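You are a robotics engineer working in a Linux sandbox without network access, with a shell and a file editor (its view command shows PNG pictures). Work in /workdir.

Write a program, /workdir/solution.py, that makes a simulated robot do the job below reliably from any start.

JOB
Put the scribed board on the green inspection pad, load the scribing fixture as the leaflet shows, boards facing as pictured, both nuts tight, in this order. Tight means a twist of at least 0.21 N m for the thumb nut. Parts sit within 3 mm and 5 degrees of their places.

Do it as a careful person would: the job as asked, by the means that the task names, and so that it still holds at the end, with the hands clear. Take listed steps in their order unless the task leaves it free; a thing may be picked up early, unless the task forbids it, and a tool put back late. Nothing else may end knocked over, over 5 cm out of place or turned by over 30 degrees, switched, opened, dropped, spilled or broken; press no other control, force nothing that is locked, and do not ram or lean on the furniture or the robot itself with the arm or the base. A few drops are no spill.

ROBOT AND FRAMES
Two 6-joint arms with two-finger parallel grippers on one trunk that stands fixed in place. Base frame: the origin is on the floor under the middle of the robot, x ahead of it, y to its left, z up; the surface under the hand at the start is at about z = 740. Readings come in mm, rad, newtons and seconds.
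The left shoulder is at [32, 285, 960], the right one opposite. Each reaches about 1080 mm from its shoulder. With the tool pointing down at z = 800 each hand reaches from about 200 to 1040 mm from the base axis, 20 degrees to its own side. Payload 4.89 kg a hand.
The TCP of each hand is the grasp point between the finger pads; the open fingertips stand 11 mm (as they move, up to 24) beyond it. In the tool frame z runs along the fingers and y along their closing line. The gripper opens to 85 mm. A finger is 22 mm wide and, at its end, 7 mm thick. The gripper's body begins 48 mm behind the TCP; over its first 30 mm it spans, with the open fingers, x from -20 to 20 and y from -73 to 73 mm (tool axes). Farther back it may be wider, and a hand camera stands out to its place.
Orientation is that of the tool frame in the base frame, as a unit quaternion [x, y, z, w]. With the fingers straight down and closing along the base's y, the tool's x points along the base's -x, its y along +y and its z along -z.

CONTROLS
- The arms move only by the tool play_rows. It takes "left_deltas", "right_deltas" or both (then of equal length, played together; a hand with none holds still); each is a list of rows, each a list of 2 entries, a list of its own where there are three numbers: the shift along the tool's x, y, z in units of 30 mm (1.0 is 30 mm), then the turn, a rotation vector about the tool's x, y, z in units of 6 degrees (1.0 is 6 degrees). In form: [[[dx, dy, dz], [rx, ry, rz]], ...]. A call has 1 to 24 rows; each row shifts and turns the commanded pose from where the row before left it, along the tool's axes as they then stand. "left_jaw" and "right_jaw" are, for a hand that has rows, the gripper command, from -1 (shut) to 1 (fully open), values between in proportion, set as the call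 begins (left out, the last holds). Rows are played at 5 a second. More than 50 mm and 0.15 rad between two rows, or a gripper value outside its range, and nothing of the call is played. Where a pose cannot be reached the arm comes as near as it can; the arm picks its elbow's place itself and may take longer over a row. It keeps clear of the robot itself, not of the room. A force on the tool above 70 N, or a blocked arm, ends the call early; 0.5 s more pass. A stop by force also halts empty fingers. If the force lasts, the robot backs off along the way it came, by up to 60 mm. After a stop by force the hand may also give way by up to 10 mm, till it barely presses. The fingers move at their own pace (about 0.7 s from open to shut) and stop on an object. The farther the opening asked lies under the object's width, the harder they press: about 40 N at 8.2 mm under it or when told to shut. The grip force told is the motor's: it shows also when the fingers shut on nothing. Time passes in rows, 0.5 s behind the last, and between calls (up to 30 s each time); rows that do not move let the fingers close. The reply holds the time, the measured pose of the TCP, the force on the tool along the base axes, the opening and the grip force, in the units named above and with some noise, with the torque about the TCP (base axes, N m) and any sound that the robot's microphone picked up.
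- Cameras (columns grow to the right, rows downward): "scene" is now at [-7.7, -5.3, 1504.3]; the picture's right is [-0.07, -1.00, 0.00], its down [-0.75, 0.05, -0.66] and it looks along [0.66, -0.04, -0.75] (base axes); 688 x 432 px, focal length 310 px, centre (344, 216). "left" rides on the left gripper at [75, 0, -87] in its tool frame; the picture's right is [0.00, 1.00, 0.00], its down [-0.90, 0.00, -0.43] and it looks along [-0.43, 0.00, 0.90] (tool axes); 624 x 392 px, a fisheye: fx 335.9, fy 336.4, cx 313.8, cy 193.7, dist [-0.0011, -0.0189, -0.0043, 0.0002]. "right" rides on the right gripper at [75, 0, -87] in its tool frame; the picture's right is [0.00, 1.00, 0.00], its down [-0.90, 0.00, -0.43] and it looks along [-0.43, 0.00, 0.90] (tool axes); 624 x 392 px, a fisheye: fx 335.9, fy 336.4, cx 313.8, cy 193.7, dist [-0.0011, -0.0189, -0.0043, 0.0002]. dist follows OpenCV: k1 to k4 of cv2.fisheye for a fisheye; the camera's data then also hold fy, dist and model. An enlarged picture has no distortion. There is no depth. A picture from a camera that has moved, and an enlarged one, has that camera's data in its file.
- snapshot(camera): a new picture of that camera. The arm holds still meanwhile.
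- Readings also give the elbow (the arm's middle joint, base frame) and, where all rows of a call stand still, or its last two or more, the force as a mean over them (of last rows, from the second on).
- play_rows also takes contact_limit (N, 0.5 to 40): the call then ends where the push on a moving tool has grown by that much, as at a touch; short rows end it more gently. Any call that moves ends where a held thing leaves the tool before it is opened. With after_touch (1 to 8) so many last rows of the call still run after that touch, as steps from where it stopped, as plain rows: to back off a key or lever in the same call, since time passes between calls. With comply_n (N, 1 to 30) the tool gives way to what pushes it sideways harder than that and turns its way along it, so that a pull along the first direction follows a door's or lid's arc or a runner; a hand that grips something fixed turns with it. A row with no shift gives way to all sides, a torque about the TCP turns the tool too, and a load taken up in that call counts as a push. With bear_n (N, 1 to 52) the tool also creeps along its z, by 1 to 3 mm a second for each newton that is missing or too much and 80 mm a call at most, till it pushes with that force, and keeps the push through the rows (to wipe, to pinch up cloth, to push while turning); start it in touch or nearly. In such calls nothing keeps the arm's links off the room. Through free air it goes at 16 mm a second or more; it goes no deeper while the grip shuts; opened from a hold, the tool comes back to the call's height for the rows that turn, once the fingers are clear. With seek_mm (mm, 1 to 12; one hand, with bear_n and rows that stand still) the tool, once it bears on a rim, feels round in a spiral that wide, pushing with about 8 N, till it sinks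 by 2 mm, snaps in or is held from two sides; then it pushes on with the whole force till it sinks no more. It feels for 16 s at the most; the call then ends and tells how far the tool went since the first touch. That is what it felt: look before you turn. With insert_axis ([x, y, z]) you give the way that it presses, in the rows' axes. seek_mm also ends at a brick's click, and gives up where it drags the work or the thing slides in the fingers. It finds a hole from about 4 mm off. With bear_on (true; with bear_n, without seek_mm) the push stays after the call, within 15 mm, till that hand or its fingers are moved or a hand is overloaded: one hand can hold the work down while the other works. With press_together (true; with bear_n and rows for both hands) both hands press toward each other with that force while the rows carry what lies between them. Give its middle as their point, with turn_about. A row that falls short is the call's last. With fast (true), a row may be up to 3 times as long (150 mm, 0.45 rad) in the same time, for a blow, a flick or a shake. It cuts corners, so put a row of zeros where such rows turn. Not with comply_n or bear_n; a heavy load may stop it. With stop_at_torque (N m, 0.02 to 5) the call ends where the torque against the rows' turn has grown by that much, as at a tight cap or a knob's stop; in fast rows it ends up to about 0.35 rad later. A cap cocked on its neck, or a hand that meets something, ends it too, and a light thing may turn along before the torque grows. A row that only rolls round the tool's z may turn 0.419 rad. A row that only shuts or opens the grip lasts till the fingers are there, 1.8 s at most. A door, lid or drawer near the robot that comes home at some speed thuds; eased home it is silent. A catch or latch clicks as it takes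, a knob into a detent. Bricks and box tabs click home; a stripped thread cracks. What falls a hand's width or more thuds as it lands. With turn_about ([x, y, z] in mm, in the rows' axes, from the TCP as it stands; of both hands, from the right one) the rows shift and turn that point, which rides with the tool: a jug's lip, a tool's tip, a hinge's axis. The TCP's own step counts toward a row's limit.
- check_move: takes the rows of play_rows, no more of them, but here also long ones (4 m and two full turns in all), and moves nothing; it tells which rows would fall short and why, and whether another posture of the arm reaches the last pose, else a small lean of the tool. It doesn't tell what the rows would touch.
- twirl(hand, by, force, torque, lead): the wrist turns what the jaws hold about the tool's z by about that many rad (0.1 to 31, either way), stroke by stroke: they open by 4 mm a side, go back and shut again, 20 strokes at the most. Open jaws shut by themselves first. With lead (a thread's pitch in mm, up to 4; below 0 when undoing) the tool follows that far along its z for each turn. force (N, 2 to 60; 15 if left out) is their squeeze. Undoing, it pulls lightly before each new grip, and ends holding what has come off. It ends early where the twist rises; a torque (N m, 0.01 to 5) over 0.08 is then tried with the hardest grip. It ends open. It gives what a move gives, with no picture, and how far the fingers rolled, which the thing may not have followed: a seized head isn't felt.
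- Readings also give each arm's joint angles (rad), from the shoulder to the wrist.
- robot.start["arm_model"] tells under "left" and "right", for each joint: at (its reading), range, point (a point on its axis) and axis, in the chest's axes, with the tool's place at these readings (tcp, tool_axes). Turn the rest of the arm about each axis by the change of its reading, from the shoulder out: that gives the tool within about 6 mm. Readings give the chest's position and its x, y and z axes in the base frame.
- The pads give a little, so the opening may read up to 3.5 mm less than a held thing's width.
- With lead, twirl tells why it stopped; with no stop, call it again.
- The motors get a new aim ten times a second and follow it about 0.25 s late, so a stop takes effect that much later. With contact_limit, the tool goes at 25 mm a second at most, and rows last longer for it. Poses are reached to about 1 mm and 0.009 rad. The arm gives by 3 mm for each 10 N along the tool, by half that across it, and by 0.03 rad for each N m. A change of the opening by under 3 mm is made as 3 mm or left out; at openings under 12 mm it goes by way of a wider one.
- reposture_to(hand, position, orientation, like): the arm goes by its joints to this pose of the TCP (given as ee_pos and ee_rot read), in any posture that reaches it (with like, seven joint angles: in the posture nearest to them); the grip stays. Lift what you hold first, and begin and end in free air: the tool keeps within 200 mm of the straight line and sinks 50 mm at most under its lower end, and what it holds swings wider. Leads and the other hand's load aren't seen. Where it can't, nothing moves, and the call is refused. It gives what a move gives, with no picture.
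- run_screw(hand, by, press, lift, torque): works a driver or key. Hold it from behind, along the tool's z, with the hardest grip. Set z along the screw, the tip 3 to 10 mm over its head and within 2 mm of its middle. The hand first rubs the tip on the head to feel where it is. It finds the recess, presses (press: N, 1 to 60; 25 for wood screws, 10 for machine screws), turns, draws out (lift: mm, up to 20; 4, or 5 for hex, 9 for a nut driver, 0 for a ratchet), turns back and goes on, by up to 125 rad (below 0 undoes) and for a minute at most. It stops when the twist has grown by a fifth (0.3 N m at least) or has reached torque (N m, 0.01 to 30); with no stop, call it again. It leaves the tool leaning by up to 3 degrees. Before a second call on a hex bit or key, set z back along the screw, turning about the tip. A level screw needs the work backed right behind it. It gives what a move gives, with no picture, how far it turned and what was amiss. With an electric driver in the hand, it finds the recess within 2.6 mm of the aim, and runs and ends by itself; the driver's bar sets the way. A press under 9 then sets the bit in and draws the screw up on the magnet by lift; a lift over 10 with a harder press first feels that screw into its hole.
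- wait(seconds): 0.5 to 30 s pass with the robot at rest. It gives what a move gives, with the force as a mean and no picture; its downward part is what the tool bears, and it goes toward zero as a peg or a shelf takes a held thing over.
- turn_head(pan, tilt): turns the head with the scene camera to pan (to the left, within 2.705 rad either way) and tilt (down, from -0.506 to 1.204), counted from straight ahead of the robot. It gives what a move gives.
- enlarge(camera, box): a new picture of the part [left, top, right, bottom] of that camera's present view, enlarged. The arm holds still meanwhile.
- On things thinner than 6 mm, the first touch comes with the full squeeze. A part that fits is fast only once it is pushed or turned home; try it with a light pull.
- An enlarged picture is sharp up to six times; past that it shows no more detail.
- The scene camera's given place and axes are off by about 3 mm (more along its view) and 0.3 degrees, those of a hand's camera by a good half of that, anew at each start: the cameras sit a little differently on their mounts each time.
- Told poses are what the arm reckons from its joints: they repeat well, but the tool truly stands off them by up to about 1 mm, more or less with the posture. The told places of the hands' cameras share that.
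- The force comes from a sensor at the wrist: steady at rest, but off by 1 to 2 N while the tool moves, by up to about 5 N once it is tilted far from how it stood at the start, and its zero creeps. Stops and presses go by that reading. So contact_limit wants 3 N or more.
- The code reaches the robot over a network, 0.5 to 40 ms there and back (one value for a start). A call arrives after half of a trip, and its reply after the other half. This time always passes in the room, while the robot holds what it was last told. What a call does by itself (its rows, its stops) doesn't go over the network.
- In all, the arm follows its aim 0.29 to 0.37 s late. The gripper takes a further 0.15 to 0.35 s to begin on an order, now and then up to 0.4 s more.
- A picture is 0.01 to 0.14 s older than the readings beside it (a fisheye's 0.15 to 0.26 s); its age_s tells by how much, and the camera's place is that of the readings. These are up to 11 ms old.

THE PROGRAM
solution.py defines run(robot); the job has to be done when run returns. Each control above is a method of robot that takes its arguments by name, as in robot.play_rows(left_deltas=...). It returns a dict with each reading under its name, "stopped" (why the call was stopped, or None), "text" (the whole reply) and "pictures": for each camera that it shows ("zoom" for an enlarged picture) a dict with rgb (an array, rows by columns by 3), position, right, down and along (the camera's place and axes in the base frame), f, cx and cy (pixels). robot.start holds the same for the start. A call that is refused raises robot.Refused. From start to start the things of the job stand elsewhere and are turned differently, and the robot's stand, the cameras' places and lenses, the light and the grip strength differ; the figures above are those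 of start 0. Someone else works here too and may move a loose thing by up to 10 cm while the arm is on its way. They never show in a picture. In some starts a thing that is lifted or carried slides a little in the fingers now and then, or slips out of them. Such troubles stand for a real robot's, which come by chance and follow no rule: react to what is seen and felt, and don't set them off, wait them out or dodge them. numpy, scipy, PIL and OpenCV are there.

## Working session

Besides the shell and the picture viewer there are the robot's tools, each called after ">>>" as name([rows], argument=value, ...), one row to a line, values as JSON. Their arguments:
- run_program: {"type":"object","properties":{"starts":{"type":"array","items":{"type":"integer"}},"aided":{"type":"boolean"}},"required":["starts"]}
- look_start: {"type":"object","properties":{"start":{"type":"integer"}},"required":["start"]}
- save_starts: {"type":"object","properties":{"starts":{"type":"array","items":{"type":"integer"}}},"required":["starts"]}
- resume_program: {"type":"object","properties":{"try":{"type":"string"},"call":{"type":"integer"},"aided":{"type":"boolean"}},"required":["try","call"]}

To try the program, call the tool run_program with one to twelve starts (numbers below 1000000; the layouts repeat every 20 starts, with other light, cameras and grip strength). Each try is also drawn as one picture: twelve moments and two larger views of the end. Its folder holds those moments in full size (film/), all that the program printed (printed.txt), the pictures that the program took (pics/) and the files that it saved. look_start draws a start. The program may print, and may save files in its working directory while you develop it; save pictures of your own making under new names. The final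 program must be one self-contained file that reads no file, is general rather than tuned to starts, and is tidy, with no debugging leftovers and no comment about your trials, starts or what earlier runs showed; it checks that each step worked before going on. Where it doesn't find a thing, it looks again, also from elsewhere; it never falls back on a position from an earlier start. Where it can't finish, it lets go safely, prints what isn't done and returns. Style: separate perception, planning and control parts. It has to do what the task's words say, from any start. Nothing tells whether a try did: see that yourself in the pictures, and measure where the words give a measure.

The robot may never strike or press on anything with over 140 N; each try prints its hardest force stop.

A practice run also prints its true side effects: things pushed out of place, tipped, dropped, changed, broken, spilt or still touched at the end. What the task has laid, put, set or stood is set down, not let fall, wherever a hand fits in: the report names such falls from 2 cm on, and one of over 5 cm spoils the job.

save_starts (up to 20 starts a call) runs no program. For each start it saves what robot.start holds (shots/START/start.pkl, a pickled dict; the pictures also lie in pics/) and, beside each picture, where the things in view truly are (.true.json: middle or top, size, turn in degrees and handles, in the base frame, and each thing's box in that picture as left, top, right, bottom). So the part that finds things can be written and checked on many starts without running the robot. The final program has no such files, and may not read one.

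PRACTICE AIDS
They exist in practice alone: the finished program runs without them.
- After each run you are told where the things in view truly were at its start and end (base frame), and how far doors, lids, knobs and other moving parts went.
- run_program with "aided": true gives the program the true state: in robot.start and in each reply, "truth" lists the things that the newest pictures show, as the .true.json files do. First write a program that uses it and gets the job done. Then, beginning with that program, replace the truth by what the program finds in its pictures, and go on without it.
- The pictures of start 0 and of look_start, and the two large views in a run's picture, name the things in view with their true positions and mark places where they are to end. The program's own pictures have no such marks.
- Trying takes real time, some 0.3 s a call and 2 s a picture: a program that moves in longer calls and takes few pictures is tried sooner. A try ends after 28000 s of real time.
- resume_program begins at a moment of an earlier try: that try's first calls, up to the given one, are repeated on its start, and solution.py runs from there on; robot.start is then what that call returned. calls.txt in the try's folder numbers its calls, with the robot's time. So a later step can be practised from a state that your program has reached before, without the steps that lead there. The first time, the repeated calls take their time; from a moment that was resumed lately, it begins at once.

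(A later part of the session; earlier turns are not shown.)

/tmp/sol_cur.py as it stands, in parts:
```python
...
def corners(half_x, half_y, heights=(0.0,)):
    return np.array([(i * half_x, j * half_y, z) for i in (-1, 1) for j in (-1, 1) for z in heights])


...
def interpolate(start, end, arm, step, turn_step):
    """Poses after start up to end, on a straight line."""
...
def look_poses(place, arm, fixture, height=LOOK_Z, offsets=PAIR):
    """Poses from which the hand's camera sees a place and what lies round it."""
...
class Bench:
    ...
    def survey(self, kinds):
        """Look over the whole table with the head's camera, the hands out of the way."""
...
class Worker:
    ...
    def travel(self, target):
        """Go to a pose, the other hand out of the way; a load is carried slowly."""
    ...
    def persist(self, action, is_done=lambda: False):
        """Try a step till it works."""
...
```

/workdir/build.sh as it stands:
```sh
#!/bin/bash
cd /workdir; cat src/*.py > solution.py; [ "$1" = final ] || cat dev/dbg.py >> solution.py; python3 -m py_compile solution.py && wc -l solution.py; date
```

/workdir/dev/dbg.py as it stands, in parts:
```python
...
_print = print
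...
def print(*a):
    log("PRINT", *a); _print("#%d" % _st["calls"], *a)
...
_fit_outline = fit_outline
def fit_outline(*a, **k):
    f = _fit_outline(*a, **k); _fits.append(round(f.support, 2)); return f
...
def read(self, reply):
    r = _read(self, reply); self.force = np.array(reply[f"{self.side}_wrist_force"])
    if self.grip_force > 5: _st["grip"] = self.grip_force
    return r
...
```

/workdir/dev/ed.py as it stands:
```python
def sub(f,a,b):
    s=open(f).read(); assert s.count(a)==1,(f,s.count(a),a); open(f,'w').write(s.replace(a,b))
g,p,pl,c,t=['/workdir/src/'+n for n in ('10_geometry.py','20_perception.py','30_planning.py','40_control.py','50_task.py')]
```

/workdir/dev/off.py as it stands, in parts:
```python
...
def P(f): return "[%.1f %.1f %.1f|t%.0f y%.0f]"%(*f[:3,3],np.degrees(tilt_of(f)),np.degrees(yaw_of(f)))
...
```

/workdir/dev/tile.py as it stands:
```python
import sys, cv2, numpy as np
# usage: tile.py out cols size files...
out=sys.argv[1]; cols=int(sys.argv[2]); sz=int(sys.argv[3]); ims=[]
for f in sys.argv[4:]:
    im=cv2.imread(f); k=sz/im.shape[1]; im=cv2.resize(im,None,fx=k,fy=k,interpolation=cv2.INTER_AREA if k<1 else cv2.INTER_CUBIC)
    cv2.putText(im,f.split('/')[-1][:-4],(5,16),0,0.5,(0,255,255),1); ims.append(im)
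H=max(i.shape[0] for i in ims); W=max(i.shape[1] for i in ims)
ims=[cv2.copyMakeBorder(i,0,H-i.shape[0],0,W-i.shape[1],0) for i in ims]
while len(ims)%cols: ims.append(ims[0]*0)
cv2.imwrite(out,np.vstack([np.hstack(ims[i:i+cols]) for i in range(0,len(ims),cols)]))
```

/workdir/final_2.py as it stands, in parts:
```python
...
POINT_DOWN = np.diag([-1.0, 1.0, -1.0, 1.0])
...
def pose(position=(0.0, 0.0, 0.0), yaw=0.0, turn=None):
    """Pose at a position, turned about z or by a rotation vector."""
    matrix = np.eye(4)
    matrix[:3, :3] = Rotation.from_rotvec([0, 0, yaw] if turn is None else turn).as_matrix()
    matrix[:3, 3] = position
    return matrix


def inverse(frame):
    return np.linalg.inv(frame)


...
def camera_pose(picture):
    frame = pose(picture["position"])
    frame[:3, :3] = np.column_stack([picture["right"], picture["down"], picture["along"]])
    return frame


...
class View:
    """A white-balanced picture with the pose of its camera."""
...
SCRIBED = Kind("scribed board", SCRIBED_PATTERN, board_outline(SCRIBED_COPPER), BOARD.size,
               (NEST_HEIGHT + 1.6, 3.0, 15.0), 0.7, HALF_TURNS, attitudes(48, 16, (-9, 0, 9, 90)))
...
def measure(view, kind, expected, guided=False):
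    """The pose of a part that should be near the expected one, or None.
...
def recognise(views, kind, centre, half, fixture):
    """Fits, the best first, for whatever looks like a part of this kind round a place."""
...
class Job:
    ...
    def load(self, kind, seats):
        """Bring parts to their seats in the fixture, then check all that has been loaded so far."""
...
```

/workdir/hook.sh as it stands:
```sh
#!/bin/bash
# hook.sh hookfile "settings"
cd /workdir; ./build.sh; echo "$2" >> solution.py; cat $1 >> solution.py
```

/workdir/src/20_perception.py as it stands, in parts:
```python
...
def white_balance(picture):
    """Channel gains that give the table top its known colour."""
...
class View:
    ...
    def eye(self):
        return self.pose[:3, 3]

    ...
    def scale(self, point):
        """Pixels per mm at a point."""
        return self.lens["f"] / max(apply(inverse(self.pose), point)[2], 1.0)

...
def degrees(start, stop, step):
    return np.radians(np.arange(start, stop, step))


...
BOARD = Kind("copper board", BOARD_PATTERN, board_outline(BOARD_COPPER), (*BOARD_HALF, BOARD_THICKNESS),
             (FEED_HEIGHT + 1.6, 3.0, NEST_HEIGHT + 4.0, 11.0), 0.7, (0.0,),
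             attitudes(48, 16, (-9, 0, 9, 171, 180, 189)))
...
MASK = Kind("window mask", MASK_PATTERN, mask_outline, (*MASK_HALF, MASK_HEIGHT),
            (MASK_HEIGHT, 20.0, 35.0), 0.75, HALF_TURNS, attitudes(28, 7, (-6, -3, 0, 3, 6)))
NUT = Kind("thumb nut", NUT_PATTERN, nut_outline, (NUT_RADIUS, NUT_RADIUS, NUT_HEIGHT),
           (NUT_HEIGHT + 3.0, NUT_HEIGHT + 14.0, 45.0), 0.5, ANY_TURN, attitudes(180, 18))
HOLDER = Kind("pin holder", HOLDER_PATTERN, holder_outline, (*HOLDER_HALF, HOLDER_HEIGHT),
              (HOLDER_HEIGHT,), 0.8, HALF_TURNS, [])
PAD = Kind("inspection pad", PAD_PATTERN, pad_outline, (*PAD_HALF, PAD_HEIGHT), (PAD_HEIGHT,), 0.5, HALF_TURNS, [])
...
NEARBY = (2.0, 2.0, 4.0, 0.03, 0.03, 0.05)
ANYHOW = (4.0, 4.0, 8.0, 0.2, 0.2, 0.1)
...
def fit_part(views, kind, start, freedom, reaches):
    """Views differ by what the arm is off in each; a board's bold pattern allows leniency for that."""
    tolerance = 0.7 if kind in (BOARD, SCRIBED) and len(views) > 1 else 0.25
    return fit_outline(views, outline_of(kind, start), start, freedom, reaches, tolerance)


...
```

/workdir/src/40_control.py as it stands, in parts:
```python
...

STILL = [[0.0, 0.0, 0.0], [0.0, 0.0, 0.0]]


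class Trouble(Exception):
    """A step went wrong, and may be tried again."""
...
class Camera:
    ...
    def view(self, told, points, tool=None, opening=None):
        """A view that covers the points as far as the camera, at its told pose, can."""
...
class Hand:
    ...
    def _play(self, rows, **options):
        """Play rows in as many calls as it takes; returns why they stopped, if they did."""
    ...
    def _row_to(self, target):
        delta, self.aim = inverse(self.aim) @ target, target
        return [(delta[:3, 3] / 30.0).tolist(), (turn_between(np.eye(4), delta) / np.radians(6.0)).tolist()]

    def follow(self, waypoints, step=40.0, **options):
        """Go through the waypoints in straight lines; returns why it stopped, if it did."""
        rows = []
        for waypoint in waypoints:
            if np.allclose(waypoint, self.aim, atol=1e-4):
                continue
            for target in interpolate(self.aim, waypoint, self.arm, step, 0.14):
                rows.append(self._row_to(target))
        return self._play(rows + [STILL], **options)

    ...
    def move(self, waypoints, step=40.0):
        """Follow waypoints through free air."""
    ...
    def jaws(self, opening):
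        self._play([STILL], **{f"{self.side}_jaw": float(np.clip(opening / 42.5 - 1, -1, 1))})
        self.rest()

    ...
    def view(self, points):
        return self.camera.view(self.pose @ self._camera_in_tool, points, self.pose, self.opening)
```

>>> run_program(starts=[73], aided=true)

```text
start 73: the program ran to its end; ended at 144 s after 104 calls; force stops 0; side effects: none; picture: runs/053_start73/film.png
truly, at the start (base frame, mm): scribed board middle [679.0, 30.0, 765.0], turned -90.0 degrees; green inspection pad top [565.0, 30.0, 742.0], turned 90.0 degrees; small copper board middle [689.0, 389.0, 759.0], turned -69.0 degrees; small copper board middle [710.0, 328.0, 759.0], turned 107.0 degrees; small copper board middle [730.0, 267.0, 759.0], turned -74.0 degrees; small copper board middle [621.0, 366.0, 759.0], turned 112.0 degrees; small copper board middle [641.0, 305.0, 759.0], turned -70.0 degrees; small copper board middle [662.0, 245.0, 759.0], turned 106.0 degrees; window mask middle [816.0, -341.0, 755.0], turned -174.0 degrees; locating pin middle [528.0, -167.0, 766.0], turned 72.0 degrees; locating pin middle [514.0, -210.0, 766.0], turned 72.0 degrees; thumb nut middle [669.0, -132.0, 747.0], turned 172.0 degrees; thumb nut middle [438.0, -255.0, 747.0], turned -148.0 degrees; pin holder middle [506.0, -236.0, 748.0], turned -108.0 degrees; feed plate middle [676.0, 317.0, 749.0], turned -71.0 degrees
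truly, at the end (base frame, mm): scribed board middle [564.0, 29.0, 743.0], turned -90.0 degrees; green inspection pad top [565.0, 30.0, 742.0], turned 90.0 degrees; small copper board middle [689.0, 389.0, 759.0], turned -69.0 degrees; small copper board middle [710.0, 328.0, 759.0], turned 107.0 degrees; small copper board middle [730.0, 267.0, 759.0], turned -74.0 degrees; small copper board middle [621.0, 366.0, 759.0], turned 112.0 degrees; small copper board middle [641.0, 305.0, 759.0], turned -70.0 degrees; small copper board middle [662.0, 245.0, 759.0], turned 106.0 degrees; window mask middle [816.0, -341.0, 755.0], turned -174.0 degrees; locating pin middle [528.0, -167.0, 766.0], turned 72.0 degrees; locating pin middle [514.0, -210.0, 766.0], turned 72.0 degrees; thumb nut middle [669.0, -132.0, 747.0], turned 172.0 degrees; thumb nut middle [438.0, -255.0, 747.0], turned -148.0 degrees; pin holder middle [506.0, -236.0, 748.0], turned -108.0 degrees; feed plate middle [676.0, 317.0, 749.0], turned -71.0 degrees
```

```bash
cd /workdir && cp final_2.py solution.py; cut -c1-250 runs/053_start73/log.txt
```

```text
#7 6s survey [715.00 30.00 764.00|0.0 0.0 0.0] {'board0': [680.0, 30.0], 'board1': [641.0, 306.0], 'board2': [662.0, 245.0], 'board3': [730.0, 268.0], 'board4': [689.0, 390.0], 'board5': [710.0, 329.0], 'board6': [595.0, 356.0], 'board7': [756.0, 275
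#21 30s calib [15, 15, 15, 15, 15, 15] [0.07 -0.09 1.47|-0.0 -0.0 -0.1] [715.88 30.84 764.00|0.0 0.0 -0.1] 0.01
#25 38s feel True [ 0.15 -0.26  5.6 ] [0.  0.  1.6]
#27 40s calib [15, 15, 15, 15, 15, 15] [0.05 -0.21 1.78|-0.0 -0.0 -0.1] [715.88 30.84 763.66|0.0 0.1 -0.1] 0.01
#42 64s calib [15, 15, 15, 15, 15, 15] [0.11 0.85 4.04|-0.1 -0.1 0.0] [715.65 30.44 763.66|0.1 0.0 0.1] 0.01
#46 72s feel True [-0.25 -0.15  6.61] [0.1 0.3 1.1]
#48 74s calib [15, 15, 15, 15, 15, 15] [0.07 1.20 3.32|-0.1 -0.1 0.0] [715.65 30.44 764.46|0.1 0.0 0.1] 0.01
#48 74s checkpoint
#54 80s recognise pad [564.  29.] 120.0 ['[565.36 30.45 741.75|0.0 0.0 0.1] 1.00'] cpu 0.07
#58 83s recognise nut [696.  30.] 170 ['[670.69 -133.32 752.28|1.2 3.2 -0.0] 0.85'] cpu 1.4
#58 83s checkpoint
#65 96s recognise pad [565.  30.] 120.0 ['[565.77 30.02 741.91|-0.0 -0.0 -0.1] 1.00'] cpu 0.08
#67 98s measure board None rel None [0.0, 0.0] tool None open 85.3
#67 98s checkpoint
#71 101s recognise board [680.  30.] 120.0 ['[679.70 30.48 764.54|0.2 -0.1 -0.1] 1.00', '[679.90 49.44 765.34|5.1 -1.1 -0.1] 0.54', '[678.95 13.11 771.62|-25.8 0.2 -0.1] 0.44', '[647.54 30.54 760.55|-0.8 -13.3 -0.2] 0.43', '[715.76 30.31 767.06|1.0 -
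#71 101s grasp scribed board [679.70 30.48 766.09|0.0 0.0 -0.1] -> [679.70 30.48 782.74|0.0 0.0 -0.1] dz 16.65 [38.0, 50.0, 0.0] ov -0.0 cpu 0.04
#75 110s measure board [679.85 30.83 764.82|0.0 -0.1 -0.1] rel [0.15 0.35 -1.27|0.0 -0.1 0.0] [1.0] tool [1.02 1.36 -36.18|-0.1 -0.2 -0.1] open 50.4
#79 115s feel False [-0.15  0.27 -0.34] [-0.2 -1.   1.4]
#83 119s measure board [679.94 31.17 783.31|1.2 -0.1 -0.1] rel [0.39 0.23 -0.48|1.2 -0.1 0.0] [1.0] tool [0.57 0.13 -16.89|1.1 -0.2 -0.1] open 38.0
#85 122s measure board [565.25 30.27 761.00|0.3 0.1 -0.0] rel [-0.02 0.04 -0.21|0.3 -0.1 0.0] [1.0] tool [0.55 0.18 -17.10|1.3 -0.3 -0.0] open 38.0
#89 128s feel True [-0.5  -0.05  6.09] [ 0.1 -0.4  2.8]
#91 129s measure board [564.99 30.30 748.37|-0.2 0.0 -0.0] rel [-0.30 0.34 0.27|-0.1 0.1 0.0] [1.0] tool [0.25 0.51 -16.82|1.2 -0.2 -0.0] open 38.0
#95 133s measure board [565.16 29.92 743.18|0.0 -0.1 0.3] rel [-0.61 -0.11 -0.33|0.1 -0.1 0.4] [1.0] tool [0.57 0.65 -51.22|1.4 -0.3 0.3] open 48.7
#95 133s checkpoint
#101 138s recognise pad [566.  30.] 120.0 ['[565.33 31.27 741.85|0.0 0.0 -0.1] 0.81'] cpu 0.08
#103 140s measure board [565.23 30.06 743.07|0.1 -0.1 0.3] rel [-0.09 -1.20 -0.38|0.0 -0.1 0.4] [1.0] tool [-0.47 -0.84 -60.63|0.1 -0.1 0.3] open 84.8
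```

```bash
cd /workdir && sed -n '24,26p;45,47p' runs/053_start73/calls.txt; for s in 64 65 66 67 68 69 70 71 72 73 74 75; do awk -v s=$s 'NR>1{d=$2-p} {p=$2} NR>=22&&NR<=27{printf "%s:%.1f ", substr($4,1,4), d} END{print s}' runs/052_start$s/calls.txt; done; cat > solution.py <<'EOF'
def run(robot):
    print(robot.start["text"])
EOF
```

```text
24 34.9 s play_rows
25 38.4 s play_rows
26 39.4 s wait
45 68.8 s play_rows
46 72.1 s play_rows
47 73.1 s wait
play:2.3 wait:1.0 play:1.6 play:3.1 wait:1.0 play:1.1 64
play:2.6 wait:1.0 play:1.6 play:3.4 wait:1.0 play:1.0 65
play:2.6 wait:1.1 play:1.7 play:3.4 wait:1.0 play:1.1 66
play:2.5 wait:1.0 play:1.7 play:3.1 wait:1.0 play:1.0 67
play:2.5 wait:1.1 play:1.6 play:3.2 wait:1.0 play:1.1 68
play:2.4 wait:1.0 play:1.7 play:3.2 wait:1.0 play:1.1 69
play:2.1 wait:1.0 play:1.7 play:3.2 wait:1.0 play:1.1 70
play:2.7 wait:1.0 play:1.7 play:3.2 wait:1.0 play:1.1 71
play:2.3 wait:1.0 play:1.7 play:3.2 wait:1.0 play:1.0 72
play:2.3 wait:1.0 play:1.7 play:3.5 wait:1.0 play:1.1 73
play:2.3 wait:1.0 play:1.6 play:3.0 wait:1.1 play:1.0 74
play:2.2 wait:1.0 play:1.6 play:3.2 wait:1.0 play:1.0 75
```

>>> resume_program(try="052_start73", call=25)

```text
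start 73: the program ran to its end; ended at 37 s after 0 calls; force stops 0; side effects: none; picture: runs/054_start73/film.png
truly, at the start (base frame, mm): scribed board middle [679.0, 30.0, 765.0], turned -90.0 degrees; green inspection pad top [565.0, 30.0, 742.0], turned 90.0 degrees; small copper board middle [689.0, 389.0, 759.0], turned -69.0 degrees; small copper board middle [710.0, 328.0, 759.0], turned 107.0 degrees; small copper board middle [730.0, 267.0, 759.0], turned -74.0 degrees; small copper board middle [621.0, 366.0, 759.0], turned 112.0 degrees; small copper board middle [641.0, 305.0, 759.0], turned -70.0 degrees; small copper board middle [662.0, 245.0, 759.0], turned 106.0 degrees; window mask middle [816.0, -341.0, 755.0], turned -174.0 degrees; locating pin middle [528.0, -167.0, 766.0], turned 72.0 degrees; locating pin middle [514.0, -210.0, 766.0], turned 72.0 degrees; thumb nut middle [669.0, -132.0, 747.0], turned 172.0 degrees; thumb nut middle [438.0, -255.0, 747.0], turned -148.0 degrees; pin holder middle [506.0, -236.0, 748.0], turned -108.0 degrees; feed plate middle [676.0, 317.0, 749.0], turned -71.0 degrees
truly, at the end (base frame, mm): scribed board middle [679.0, 30.0, 765.0], turned -90.0 degrees; green inspection pad top [565.0, 30.0, 742.0], turned 90.0 degrees; small copper board middle [689.0, 389.0, 759.0], turned -69.0 degrees; small copper board middle [710.0, 328.0, 759.0], turned 107.0 degrees; small copper board middle [730.0, 267.0, 759.0], turned -74.0 degrees; small copper board middle [621.0, 366.0, 759.0], turned 112.0 degrees; small copper board middle [641.0, 305.0, 759.0], turned -70.0 degrees; small copper board middle [662.0, 245.0, 759.0], turned 106.0 degrees; window mask middle [816.0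, -341.0, 755.0], turned -174.0 degrees; locating pin middle [528.0, -167.0, 766.0], turned 72.0 degrees; locating pin middle [514.0, -210.0, 766.0], turned 72.0 degrees; thumb nut middle [669.0, -132.0, 747.0], turned 172.0 degrees; thumb nut middle [438.0, -255.0, 747.0], turned -148.0 degrees; feed plate middle [676.0, 317.0, 749.0], turned -71.0 degrees; leaflet middle [935.0, 61.0, 873.0], turned -92.0 degrees; pin holder middle [506.0, -236.0, 748.0], turned -108.0 degrees
time_s: 37.2
left_ee_pos: [680.1, 94.4, 787.9]
left_ee_rot: [-0.002, 1.0, 0.0, -0.002]
left_wrist_force: [-0.7, -0.7, 1.8]
left_torque: [0.14, -0.14, 0.01]
left_opening: 14.1
left_grasp_force: 0.5
left_joint angles: [0.29, 0.73, 0.0, 1.522, 2.25, 1.569, 0.293]
left_elbow: [329.0, 332.1, 1277.0]
right_ee_pos: [440.2, -430.1, 1099.9]
right_ee_rot: [0.0, 1.0, 0.0, 0.0]
right_wrist_force: [-0.3, 0.2, -0.1]
right_torque: [-0.02, -0.06, 0.0]
right_opening: 85.3
right_grasp_force: 0.1
right_joint angles: [-0.387, -0.325, 0.0, 1.95, 1.625, 1.571, -0.387]
right_elbow: [-63.0, -362.0, 1363.1]
left joints allow a turn about the tool's z of: [3.316, -2.618]
chest position: [-0.0, 0.2, 960.0]
chest axes: [[1.0, 0.0, 0.0], [0.0, 1.0, 0.0], [0.0, 0.0, 1.0]]
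head pan, tilt: [-0.002, 0.85]
stopped in row 15 (left hand): the force on the tool changed by as much as was asked; the commanded pose now lies on the row's line, as far along as the tool got
```

>>> resume_program(try="052_start73", call=47)

```text
start 73: the program ran to its end; ended at 72 s after 0 calls; force stops 0; side effects: none; picture: runs/055_start73/film.png
truly, at the start (base frame, mm): scribed board middle [679.0, 30.0, 765.0], turned -90.0 degrees; green inspection pad top [565.0, 30.0, 742.0], turned 90.0 degrees; small copper board middle [689.0, 389.0, 759.0], turned -69.0 degrees; small copper board middle [710.0, 328.0, 759.0], turned 107.0 degrees; small copper board middle [730.0, 267.0, 759.0], turned -74.0 degrees; small copper board middle [621.0, 366.0, 759.0], turned 112.0 degrees; small copper board middle [641.0, 305.0, 759.0], turned -70.0 degrees; small copper board middle [662.0, 245.0, 759.0], turned 106.0 degrees; window mask middle [816.0, -341.0, 755.0], turned -174.0 degrees; locating pin middle [528.0, -167.0, 766.0], turned 72.0 degrees; locating pin middle [514.0, -210.0, 766.0], turned 72.0 degrees; thumb nut middle [669.0, -132.0, 747.0], turned 172.0 degrees; thumb nut middle [438.0, -255.0, 747.0], turned -148.0 degrees; pin holder middle [506.0, -236.0, 748.0], turned -108.0 degrees; feed plate middle [676.0, 317.0, 749.0], turned -71.0 degrees
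truly, at the end (base frame, mm): scribed board middle [679.0, 30.0, 765.0], turned -90.0 degrees; green inspection pad top [565.0, 30.0, 742.0], turned 90.0 degrees; small copper board middle [689.0, 389.0, 759.0], turned -69.0 degrees; small copper board middle [710.0, 328.0, 759.0], turned 107.0 degrees; small copper board middle [730.0, 267.0, 759.0], turned -74.0 degrees; small copper board middle [621.0, 366.0, 759.0], turned 112.0 degrees; small copper board middle [641.0, 305.0, 759.0], turned -70.0 degrees; small copper board middle [662.0, 245.0, 759.0], turned 106.0 degrees; window mask middle [816.0, -341.0, 755.0], turned -174.0 degrees; thumb nut middle [669.0, -132.0, 747.0], turned 172.0 degrees; thumb nut middle [438.0, -255.0, 747.0], turned -148.0 degrees; feed plate middle [676.0, 317.0, 749.0], turned -71.0 degrees; leaflet middle [935.0, 61.0, 873.0], turned -92.0 degrees; pin holder middle [506.0, -236.0, 748.0], turned -108.0 degrees
time_s: 72.0
left_ee_pos: [439.3, 399.9, 1099.2]
left_ee_rot: [-0.002, 1.0, -0.001, -0.002]
left_wrist_force: [-1.0, -1.3, 1.1]
left_mean force: [-0.94, -1.18, 1.11]
left_torque: [0.19, -0.15, 0.01]
left_opening: 14.1
left_grasp_force: 0.0
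left_joint angles: [-0.309, -0.325, 0.0, 1.95, 1.621, 1.571, -0.305]
left_elbow: [-67.0, 372.2, 1363.1]
right_ee_pos: [680.6, 93.8, 788.6]
right_ee_rot: [0.0, 1.0, 0.001, 0.0]
right_wrist_force: [0.1, 0.2, 0.1]
right_mean force: [0.18, 0.21, 0.44]
right_torque: [-0.01, 0.0, 0.0]
right_opening: 14.1
right_grasp_force: 0.6
right_joint angles: [0.524, 0.948, 0.0, 1.094, 2.042, 1.569, 0.524]
right_elbow: [355.0, -241.0, 1207.8]
chest position: [-0.0, 0.2, 960.0]
chest axes: [[1.0, 0.0, 0.0], [0.0, 1.0, 0.0], [0.0, 0.0, 1.0]]
head pan, tilt: [-0.002, 0.85]
```

```bash
cd /workdir && cp final_2.py solution.py; cat > dev/t_s73b.py <<'EOF'
exec(open('/workdir/dev/off.py').read())
import json
ref=pickle.load(open('runs/053_start73/d075_m_board.pkl','rb'))
told=camera_pose(ref['lens']); mount=inverse(told)@ref['pose']; cit=inverse(ref['tool'])@told
def V(n,opening):
    d=json.load(open('runs/052_start73/pics/%03d_zoom.json'%n)); d['rgb']=cv2.imread('runs/052_start73/pics/%03d_zoom.png'%n)[...,::-1].copy()
    return View(d,ref['gains'],mount,camera_pose(d)@inverse(cit),opening)
fx=pose((715.88,30.84,763.8))
vs=[V(84,85),V(86,85)]
r=recognise(vs,SCRIBED,np.array([680,30,760.]),120,fx)
for f in r: print(P(f.pose),f.support)
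v=V(91,50); print('tool',v.tool[:3,3])
for z in (760.2,765.6):
    m=measure(v,SCRIBED,pose((679.7,30.5,z))); print(z,P(m))
for n in (101,103,111):
    v=V(n,38); m=measure(v,SCRIBED,v.tool@POINT_DOWN@pose((0,0,-14))); print(n,v.tool[:3,3],P(m),(inverse(v.tool)@m)[:3,3])
EOF
python3 dev/t_s73b.py; ls runs/052_start73/pics | grep png | head -24 | tr '\n' ' '; sed -n 59,80p runs/052_start73/calls.txt | tr '\n' ';'
```

```text
[681.7 30.9 760.7|t1 y-0] 1.0
[678.3 13.7 769.2|t5 y-0] 0.4895833333333333
[718.3 30.8 762.5|t7 y0] 0.4513888888888889
[648.5 30.7 750.2|t32 y0] 0.4236111111111111
[691.2 58.2 757.6|t7 y-89] 0.3229166666666667
tool [681.07  31.54 794.68]
000_left.png 000_right.png 000_scene.png 005_scene.png 006_zoom.png 007_zoom.png 008_zoom.png 013_zoom.png 016_zoom.png 018_zoom.png 021_zoom.png 023_zoom.png 025_zoom.png 039_zoom.png 042_zoom.png 044_zoom.png 047_zoom.png 049_zoom.png 051_zoom.png 064_zoom.png 066_zoom.png 068_zoom.png 070_zoom.png 077_zoom.png 59 85.9 s play_rows;60 86.9 s wait;61 90.8 s play_rows;62 93.7 s play_rows;63 93.7 s enlarge;64 95.0 s play_rows;65 95.0 s enlarge;66 96.8 s play_rows;67 96.8 s enlarge;68 99.0 s play_rows;69 99.0 s enlarge;70 100.3 s play_rows;71 100.3 s enlarge;72 106.7 s play_rows;73 107.7 s wait;74 109.4 s play_rows;75 109.4 s enlarge;76 110.5 s play_rows;77 111.6 s play_rows;78 113.5 s play_rows;79 116.0 s play_rows;80 117.3 s play_rows;Traceback (most recent call last):
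  File "/workdir/dev/t_s73b.py", line 14, in <module>
    m=measure(v,SCRIBED,pose((679.7,30.5,z))); print(z,P(m))
                                                       ~^^^
  File "<string>", line 6, in P
TypeError: 'NoneType' object is not subscriptable
```

```bash
cd /workdir && cat > dev/t_s73c.py <<'EOF'
exec(open('/workdir/dev/t_s73b.py').read().split("r=recognise")[0])
for v in vs:
    f=fit_part([v],SCRIBED,pose((679.7,30.5,765.6)),ANYHOW,(6,4,2,2,1,1,0.5)); print(v.tool[:3,3],v.lens['age_s'],P(f.pose),f.support,1/v.scale(f.pose[:3,3]))
for z in (760.7,765.6):
    f=fit_part(vs,SCRIBED,pose((679.7,30.5,z)),ANYHOW,(4,3,2,1,0.6)); print(z,P(f.pose),f.support)
    f=fit_outline(vs,SCRIBED.outline,pose((679.7,30.5,z)),ANYHOW,(4,3,2,1,0.6),0.25); print(z,P(f.pose),f.support)
v=V(91,50); print('tool',v.tool[:3,3])
for z in (760.2,762,765.6):
  for x in (679.7,681.7):
    for fr,re_ in ((NEARBY,(2,1,0.5)),(ANYHOW,(6,4,2,2,1,1,0.5))):
        f=fit_part([v],SCRIBED,pose((x,30.5,z)),fr,re_); print(x,z,P(f.pose),f.support)
EOF
python3 dev/t_s73c.py
```

```text
[669.21  70.37 909.43] 0.249 [680.4 31.7 764.9|t0 y-0] 1.0 0.5474621760397916
[669.23 -10.02 909.76] 0.251 [679.9 30.0 765.2|t0 y-0] 1.0 0.5485566884406422
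760.7 [681.8 30.9 760.6|t1 y-0] 1.0
760.7 [681.8 30.9 760.6|t1 y-0] 1.0
765.6 [681.7 30.9 760.7|t1 y-0] 1.0
765.6 [681.7 30.9 760.7|t1 y-0] 1.0
tool [681.07  31.54 794.68]
679.7 760.2 [678.7 31.0 761.8|t0 y-0] 0.2777777777777778
679.7 760.2 [676.1 31.0 765.6|t0 y-0] 0.5277777777777778
681.7 760.2 [679.8 31.0 765.5|t0 y-0] 1.0
681.7 760.2 [679.7 31.0 765.5|t0 y-0] 1.0
679.7 762 [679.8 31.0 765.5|t0 y-0] 1.0
679.7 762 [679.7 31.0 765.5|t0 y-0] 1.0
681.7 762 [679.8 31.0 765.5|t0 y-0] 1.0
681.7 762 [679.7 31.0 765.5|t0 y-0] 1.0
679.7 765.6 [679.7 31.0 765.5|t0 y-0] 1.0
679.7 765.6 [679.7 31.0 765.5|t0 y-0] 1.0
681.7 765.6 [683.1 31.0 765.7|t0 y-0] 0.5833333333333334
681.7 765.6 [682.3 31.0 765.5|t7 y-0] 0.4722222222222222
```

```bash
cd /workdir && cat > hooks/lag.py <<'EOF'
def _HOOK(job):
    def test():
        w = job.left; h = w.hand
        job.left.persist(lambda: job.bench.survey((BOARD, SCRIBED, MASK, NUT, HOLDER, PAD)))
        w.persist(w.calibrate); h.jaws(85)
        e = w.fixture @ pose((-36, 0, 1.6)); place = e[:3, 3]
        tools = look_poses(place, h.arm, w.fixture)
        w.travel(tools[0])
        for extra in (0, 1, 2, 5, 0, 1, 2):
            out = []
            for tool in tools[::-1]:
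                rows = [h._row_to(t) for t in interpolate(h.aim, tool, h.arm, 40.0, 0.14)]
                h._play(rows + [STILL] * (1 + extra))
                v = h.view(place + corners(60, 60))
                f = _fit_outline([v], SCRIBED.outline, e, ANYHOW, (4, 3, 2, 1, 0.6), 0.25)
                out.append(f.pose[:3, 3])
            _print("extra", extra, "age", v.lens["age_s"], out[0], out[1], "dy %.2f" % (out[0][1] - out[1][1]))
    job.steps = [("t", test)]
EOF
./hook.sh hooks/lag.py ""
```

```text
2185 solution.py
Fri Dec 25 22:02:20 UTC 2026
```

>>> run_program(starts=[73,18], aided=true)

```text
start 73: the program ran to its end; ended at 70 s after 59 calls; force stops 0; side effects: none; picture: runs/056_start73/film.png
truly, at the start (base frame, mm): scribed board middle [679.0, 30.0, 765.0], turned -90.0 degrees; green inspection pad top [565.0, 30.0, 742.0], turned 90.0 degrees; small copper board middle [689.0, 389.0, 759.0], turned -69.0 degrees; small copper board middle [710.0, 328.0, 759.0], turned 107.0 degrees; small copper board middle [730.0, 267.0, 759.0], turned -74.0 degrees; small copper board middle [621.0, 366.0, 759.0], turned 112.0 degrees; small copper board middle [641.0, 305.0, 759.0], turned -70.0 degrees; small copper board middle [662.0, 245.0, 759.0], turned 106.0 degrees; window mask middle [816.0, -341.0, 755.0], turned -174.0 degrees; locating pin middle [528.0, -167.0, 766.0], turned 72.0 degrees; locating pin middle [514.0, -210.0, 766.0], turned 72.0 degrees; thumb nut middle [669.0, -132.0, 747.0], turned 172.0 degrees; thumb nut middle [438.0, -255.0, 747.0], turned -148.0 degrees; pin holder middle [506.0, -236.0, 748.0], turned -108.0 degrees; feed plate middle [676.0, 317.0, 749.0], turned -71.0 degrees
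truly, at the end (base frame, mm): scribed board middle [679.0, 30.0, 765.0], turned -90.0 degrees; green inspection pad top [565.0, 30.0, 742.0], turned 90.0 degrees; small copper board middle [689.0, 389.0, 759.0], turned -69.0 degrees; small copper board middle [710.0, 328.0, 759.0], turned 107.0 degrees; small copper board middle [730.0, 267.0, 759.0], turned -74.0 degrees; small copper board middle [621.0, 366.0, 759.0], turned 112.0 degrees; small copper board middle [641.0, 305.0, 759.0], turned -70.0 degrees; small copper board middle [662.0, 245.0, 759.0], turned 106.0 degrees; window mask middle [816.0, -341.0, 755.0], turned -174.0 degrees; locating pin middle [528.0, -167.0, 766.0], turned 72.0 degrees; locating pin middle [514.0, -210.0, 766.0], turned 72.0 degrees; thumb nut middle [669.0, -132.0, 747.0], turned 172.0 degrees; thumb nut middle [438.0, -255.0, 747.0], turned -148.0 degrees; pin holder middle [506.0, -236.0, 748.0], turned -108.0 degrees; feed plate middle [676.0, 317.0, 749.0], turned -71.0 degrees
extra 0 age 0.234 [680.32  31.87 765.29] [680.1   29.91 765.03] dy 1.96
extra 1 age 0.237 [679.66  31.   765.38] [680.07  30.9  765.32] dy 0.10
extra 2 age 0.221 [679.97  30.68 765.32] [679.95  30.83 765.37] dy -0.14
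extra 5 age 0.244 [679.91  30.95 765.44] [679.88  30.89 765.36] dy 0.06
extra 0 age 0.225 [679.95  31.5  765.36] [680.03  30.37 765.26] dy 1.14
extra 1 age 0.241 [679.85  30.93 765.43] [679.75  30.66 765.55] dy 0.27
extra 2 age 0.238 [679.83  30.9  765.17] [679.72  31.02 765.33] dy -0.12

start 18: the program ran to its end; ended at 72 s after 59 calls; force stops 0; side effects: none; picture: runs/056_start18/film.png
truly, at the start (base frame, mm): scribed board middle [679.0, -20.0, 765.0], turned -90.0 degrees; green inspection pad top [565.0, -20.0, 742.0], turned 90.0 degrees; small copper board middle [768.0, 374.0, 759.0], turned -110.0 degrees; small copper board middle [744.0, 314.0, 759.0], turned 66.0 degrees; small copper board middle [720.0, 255.0, 759.0], turned -115.0 degrees; small copper board middle [701.0, 401.0, 759.0], turned 71.0 degrees; small copper board middle [677.0, 341.0, 759.0], turned -111.0 degrees; small copper board middle [654.0, 282.0, 759.0], turned 65.0 degrees; window mask middle [811.0, -389.0, 755.0], turned 170.0 degrees; locating pin middle [556.0, -197.0, 766.0], turned 63.0 degrees; locating pin middle [535.0, -237.0, 766.0], turned 63.0 degrees; thumb nut middle [766.0, -183.0, 747.0], turned -80.0 degrees; thumb nut middle [758.0, -238.0, 747.0], turned -1.0 degrees; pin holder middle [523.0, -261.0, 748.0], turned -117.0 degrees; feed plate middle [711.0, 328.0, 749.0], turned -112.0 degrees
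truly, at the end (base frame, mm): scribed board middle [679.0, -20.0, 765.0], turned -90.0 degrees; green inspection pad top [565.0, -20.0, 742.0], turned 90.0 degrees; small copper board middle [768.0, 374.0, 759.0], turned -110.0 degrees; small copper board middle [744.0, 314.0, 759.0], turned 66.0 degrees; small copper board middle [720.0, 255.0, 759.0], turned -115.0 degrees; small copper board middle [701.0, 401.0, 759.0], turned 71.0 degrees; small copper board middle [677.0, 341.0, 759.0], turned -111.0 degrees; small copper board middle [654.0, 282.0, 759.0], turned 65.0 degrees; window mask middle [811.0, -389.0, 755.0], turned 170.0 degrees; locating pin middle [556.0, -197.0, 766.0], turned 63.0 degrees; locating pin middle [535.0, -237.0, 766.0], turned 63.0 degrees; thumb nut middle [766.0, -183.0, 747.0], turned -80.0 degrees; thumb nut middle [758.0, -238.0, 747.0], turned -1.0 degrees; pin holder middle [523.0, -261.0, 748.0], turned -117.0 degrees
extra 0 age 0.219 [678.42 -19.72 765.4 ] [678.46 -20.3  765.6 ] dy 0.58
extra 1 age 0.232 [678.46 -19.98 765.22] [678.6  -20.1  765.63] dy 0.12
extra 2 age 0.235 [678.31 -20.03 765.47] [678.45 -19.98 765.48] dy -0.05
extra 5 age 0.216 [678.43 -20.12 765.51] [678.33 -19.9  765.15] dy -0.22
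extra 0 age 0.242 [678.52 -19.6  765.52] [678.76 -20.57 765.2 ] dy 0.97
extra 1 age 0.221 [678.45 -19.93 765.39] [678.47 -20.02 765.19] dy 0.09
extra 2 age 0.234 [678.38 -19.89 765.3 ] [678.65 -19.84 765.12] dy -0.05
```

```bash
cd /workdir && python3 - <<'EOF'
exec(open('dev/ed.py').read())
sub(c,'''STILL = [[0.0, 0.0, 0.0], [0.0, 0.0, 0.0]]
''','''STILL = [[0.0, 0.0, 0.0], [0.0, 0.0, 0.0]]
# The arm lags behind its aim and a picture behind the arm; these rows let both catch up after a move.
SETTLING = [STILL] * 3
''')
sub(c,"return self._play(rows + [STILL], **options)","return self._play(rows + SETTLING, **options)")
EOF
./build.sh final; python3 - <<'EOF'
import json,glob
run='/workdir/runs/052_start64'
for j in sorted(glob.glob(run+'/pics/*_zoom.json'),key=lambda s:int(s.split('/')[-1][:-10])):
    n=int(j.split('/')[-1][:-10]); d=json.load(open(j))
    if 520<n<640: print(n,d['position'],end='; ')
EOF
```

```text
1991 solution.py
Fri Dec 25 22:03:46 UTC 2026
523 [693.7, 95.9, 897.0]; 526 [698.8, 66.7, 895.7]; 531 [797.8, 160.0, 889.8]; 536 [744.5, 163.7, 885.9]; 543 [715.3, 147.4, 885.7]; 555 [703.7, 49.5, 915.1]; 557 [689.3, -135.9, 935.0]; 561 [571.2, -367.5, 997.9]; 563 [570.4, -447.7, 997.9]; 567 [582.8, -410.1, 878.3]; 574 [586.4, -411.0, 873.1]; 576 [690.8, -134.2, 913.1]; 584 [692.7, -133.1, 895.5]; 587 [699.8, -162.6, 895.5]; 595 [797.0, -67.4, 891.1]; 600 [746.7, -62.9, 887.8]; 607 [693.0, -155.7, 887.2]; 625 [692.8, -152.9, 916.2]; 627 [691.6, 91.4, 934.2]; 
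```

```bash
cd /workdir && python3 - <<'EOF'
import json,glob,subprocess
run='/workdir/runs/052_start64'
fs=[]
for j in sorted(glob.glob(run+'/pics/*_zoom.json'),key=lambda s:int(s.split('/')[-1][:-10])):
    n=int(j.split('/')[-1][:-10]); d=json.load(open(j))
    if d['position'][1]<-250 and d['position'][0]>700 and n>330: print(n,d['position'],end='; '); fs.append(j[:-5]+'.png')
subprocess.run(['python3','dev/tile.py','out/t.jpg','4','320']+fs[:12])
EOF
```

```text
438 [819.3, -356.5, 1037.9]; 440 [818.4, -435.9, 1038.4]; 444 [846.7, -347.7, 894.1]; 452 [845.6, -346.0, 877.9]; 
```

View /workdir/out/t.jpg

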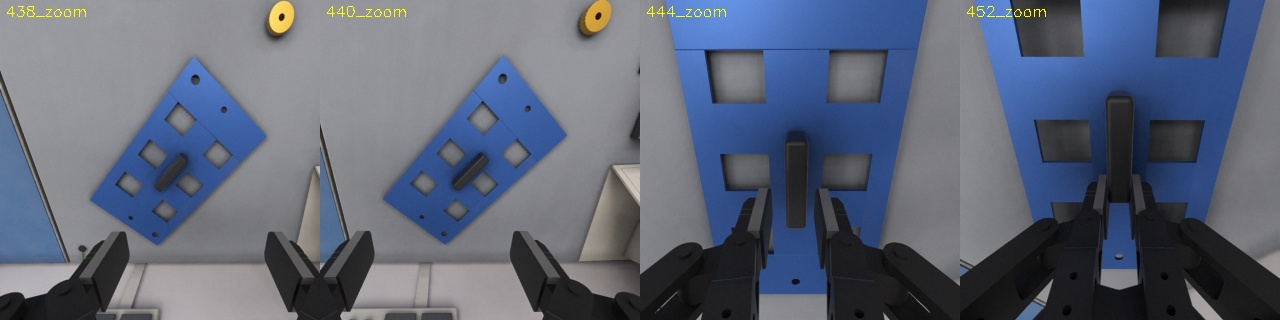

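```bash
cd /workdir && python3 - <<'EOF'
import json,glob,subprocess
run='/workdir/runs/052_start64'
fs=[]
for j in sorted(glob.glob(run+'/pics/*_zoom.json'),key=lambda s:int(s.split('/')[-1][:-10])):
    n=int(j.split('/')[-1][:-10]); d=json.load(open(j))
    if 452<=n<515: print(n,d['position'],end='; '); fs.append(j[:-5]+'.png')
subprocess.run(['python3','dev/tile.py','out/t.jpg','4','320']+fs[:12])
EOF
echo; sed -n 365,420p runs/052_start64/calls.txt | tr '\n' ';'
```

```text
452 [845.6, -346.0, 877.9]; 462 [690.2, -21.3, 919.1]; 466 [681.8, -341.2, 1037.7]; 468 [682.0, -421.3, 1038.0]; 473 [671.6, -378.6, 910.9]; 481 [670.1, -378.3, 891.9]; 483 [764.3, -96.9, 924.2]; 491 [765.9, -95.9, 885.3]; 495 [765.5, -95.7, 913.9]; 499 [691.5, 90.6, 934.5]; 503 [641.8, -222.7, 999.5]; 505 [641.8, -302.1, 999.0]; 509 [651.8, -262.7, 879.3]; 
365 485.5 s wait;366 485.6 s enlarge;367 487.6 s play_rows;368 488.7 s wait;369 488.7 s enlarge;370 490.8 s play_rows;371 491.8 s wait;372 491.9 s enlarge;373 493.5 s play_rows;374 494.6 s wait;375 496.2 s play_rows;376 496.2 s enlarge;377 496.3 s enlarge;378 498.9 s play_rows;379 499.0 s enlarge;380 500.6 s play_rows;381 501.7 s wait;382 503.1 s play_rows;383 503.1 s enlarge;384 504.8 s play_rows;385 504.8 s enlarge;386 506.7 s play_rows;387 506.7 s enlarge;388 508.4 s play_rows;389 508.4 s enlarge;390 510.3 s play_rows;391 510.3 s enlarge;392 512.0 s play_rows;393 512.0 s enlarge;394 514.7 s play_rows;395 514.7 s enlarge;396 516.0 s play_rows;397 516.0 s enlarge;398 518.1 s play_rows;399 519.1 s wait;400 521.5 s play_rows;401 521.6 s enlarge;402 522.7 s play_rows;403 523.7 s play_rows;404 526.7 s play_rows;405 528.0 s play_rows;406 529.0 s wait;407 530.6 s play_rows;408 530.7 s enlarge;409 531.9 s wait;410 536.6 s play_rows;411 537.7 s play_rows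;412 538.7 s play_rows;413 540.1 s play_rows;414 541.3 s play_rows;415 542.4 s wait;416 544.0 s play_rows;417 547.1 s play_rows;418 547.2 s enlarge;419 549.1 s play_rows;420 550.1 s wait;
```

View /workdir/out/t.jpg

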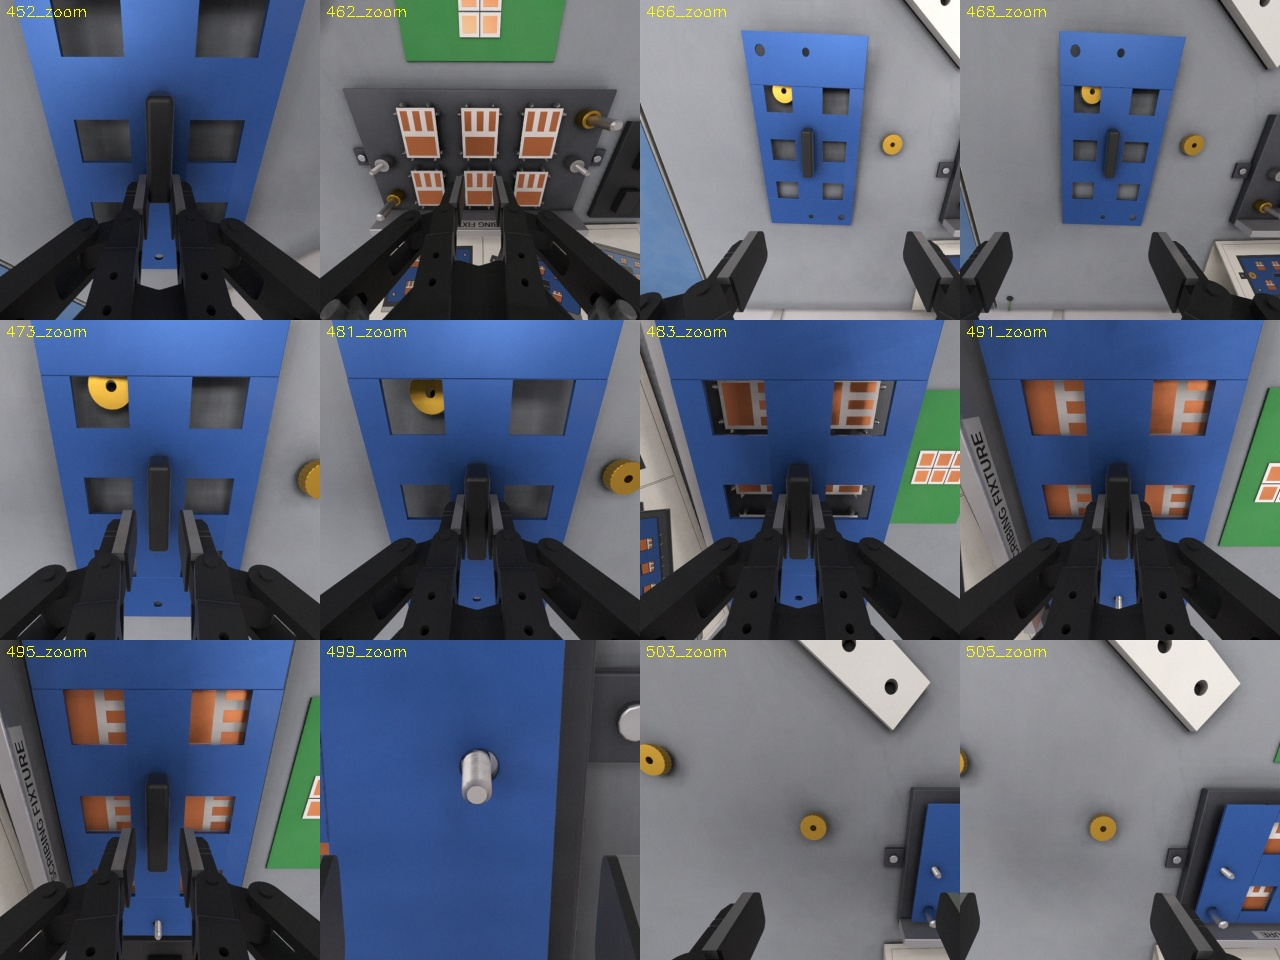

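```bash
cd /workdir && cat > dev/t_s64.py <<'EOF'
exec(open('/workdir/dev/off.py').read())
import json
R='runs/052_start64/pics/'
def L(n):
    d=json.load(open(R+n+'.json')); d['rgb']=cv2.imread(R+n+'.png')[...,::-1].copy(); return d
s=L('000_right'); gains=white_balance(s)
ref=pickle.load(open('runs/053_start73/d075_m_board.pkl','rb'))
cit=inverse(ref['tool'])@camera_pose(ref['lens'])
def V(n,opening):
    d=L('%03d_zoom'%n); return View(d,gains,np.eye(4),camera_pose(d)@inverse(cit),opening)
for n,o in ((444,24),(452,12),(473,24),(481,12)):
    v=V(n,o); best=None
    for dx in range(-30,31,10):
      for dz in (-45,-27,-35):
        for tilt in (-0.2,-0.1,0,0.1,0.2):
            e=v.tool@POINT_DOWN@pose((dx,0,dz),turn=(0,tilt,0))@pose(yaw=np.pi/2)
            f=fit_part([v],MASK,e,ANYHOW,(6,4,2,2,1,1,0.5))
            if best is None or f.support>best.support: best=f
            if best.support>0.9: break
        if best.support>0.9: break
      if best.support>0.9: break
    rel=POINT_DOWN@inverse(v.tool)@best.pose
    print(n,P(v.tool@POINT_DOWN),P(best.pose),best.support,rel[:3,3],np.degrees(Rotation.from_matrix((rel@pose(yaw=-np.pi/2))[:3,:3]).as_rotvec()))
EOF
timeout 500 python3 dev/t_s64.py; python3 dev/tile.py out/t.jpg 2 620 runs/052_start64/pics/444_zoom.png runs/052_start64/pics/452_zoom.png runs/052_start64/pics/473_zoom.png runs/052_start64/pics/481_zoom.png
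```

```text
444 [901.2 -398.3 806.5|t1 y-43] [900.9 -395.9 748.1|t1 y48] 1.0 [ -1.43   1.76 -58.34] [ 0.13 -0.71  0.19]
452 [901.6 -397.4 791.7|t1 y-43] [877.9 -375.8 765.6|t1 y47] 1.0 [-32.37  -0.12 -25.77] [-0.09  0.36 -0.17]
473 [738.2 -381.1 817.2|t5 y-2] [734.7 -380.7 755.5|t5 y88] 1.0 [  2.35   0.66 -61.75] [ 0.25 -0.65 -0.29]
481 [737.7 -380.8 799.0|t5 y-2] [734.4 -381.0 774.3|t5 y88] 0.9444444444444444 [ -1.3   -0.2  -24.92] [ 0.15  0.16 -0.18]
```

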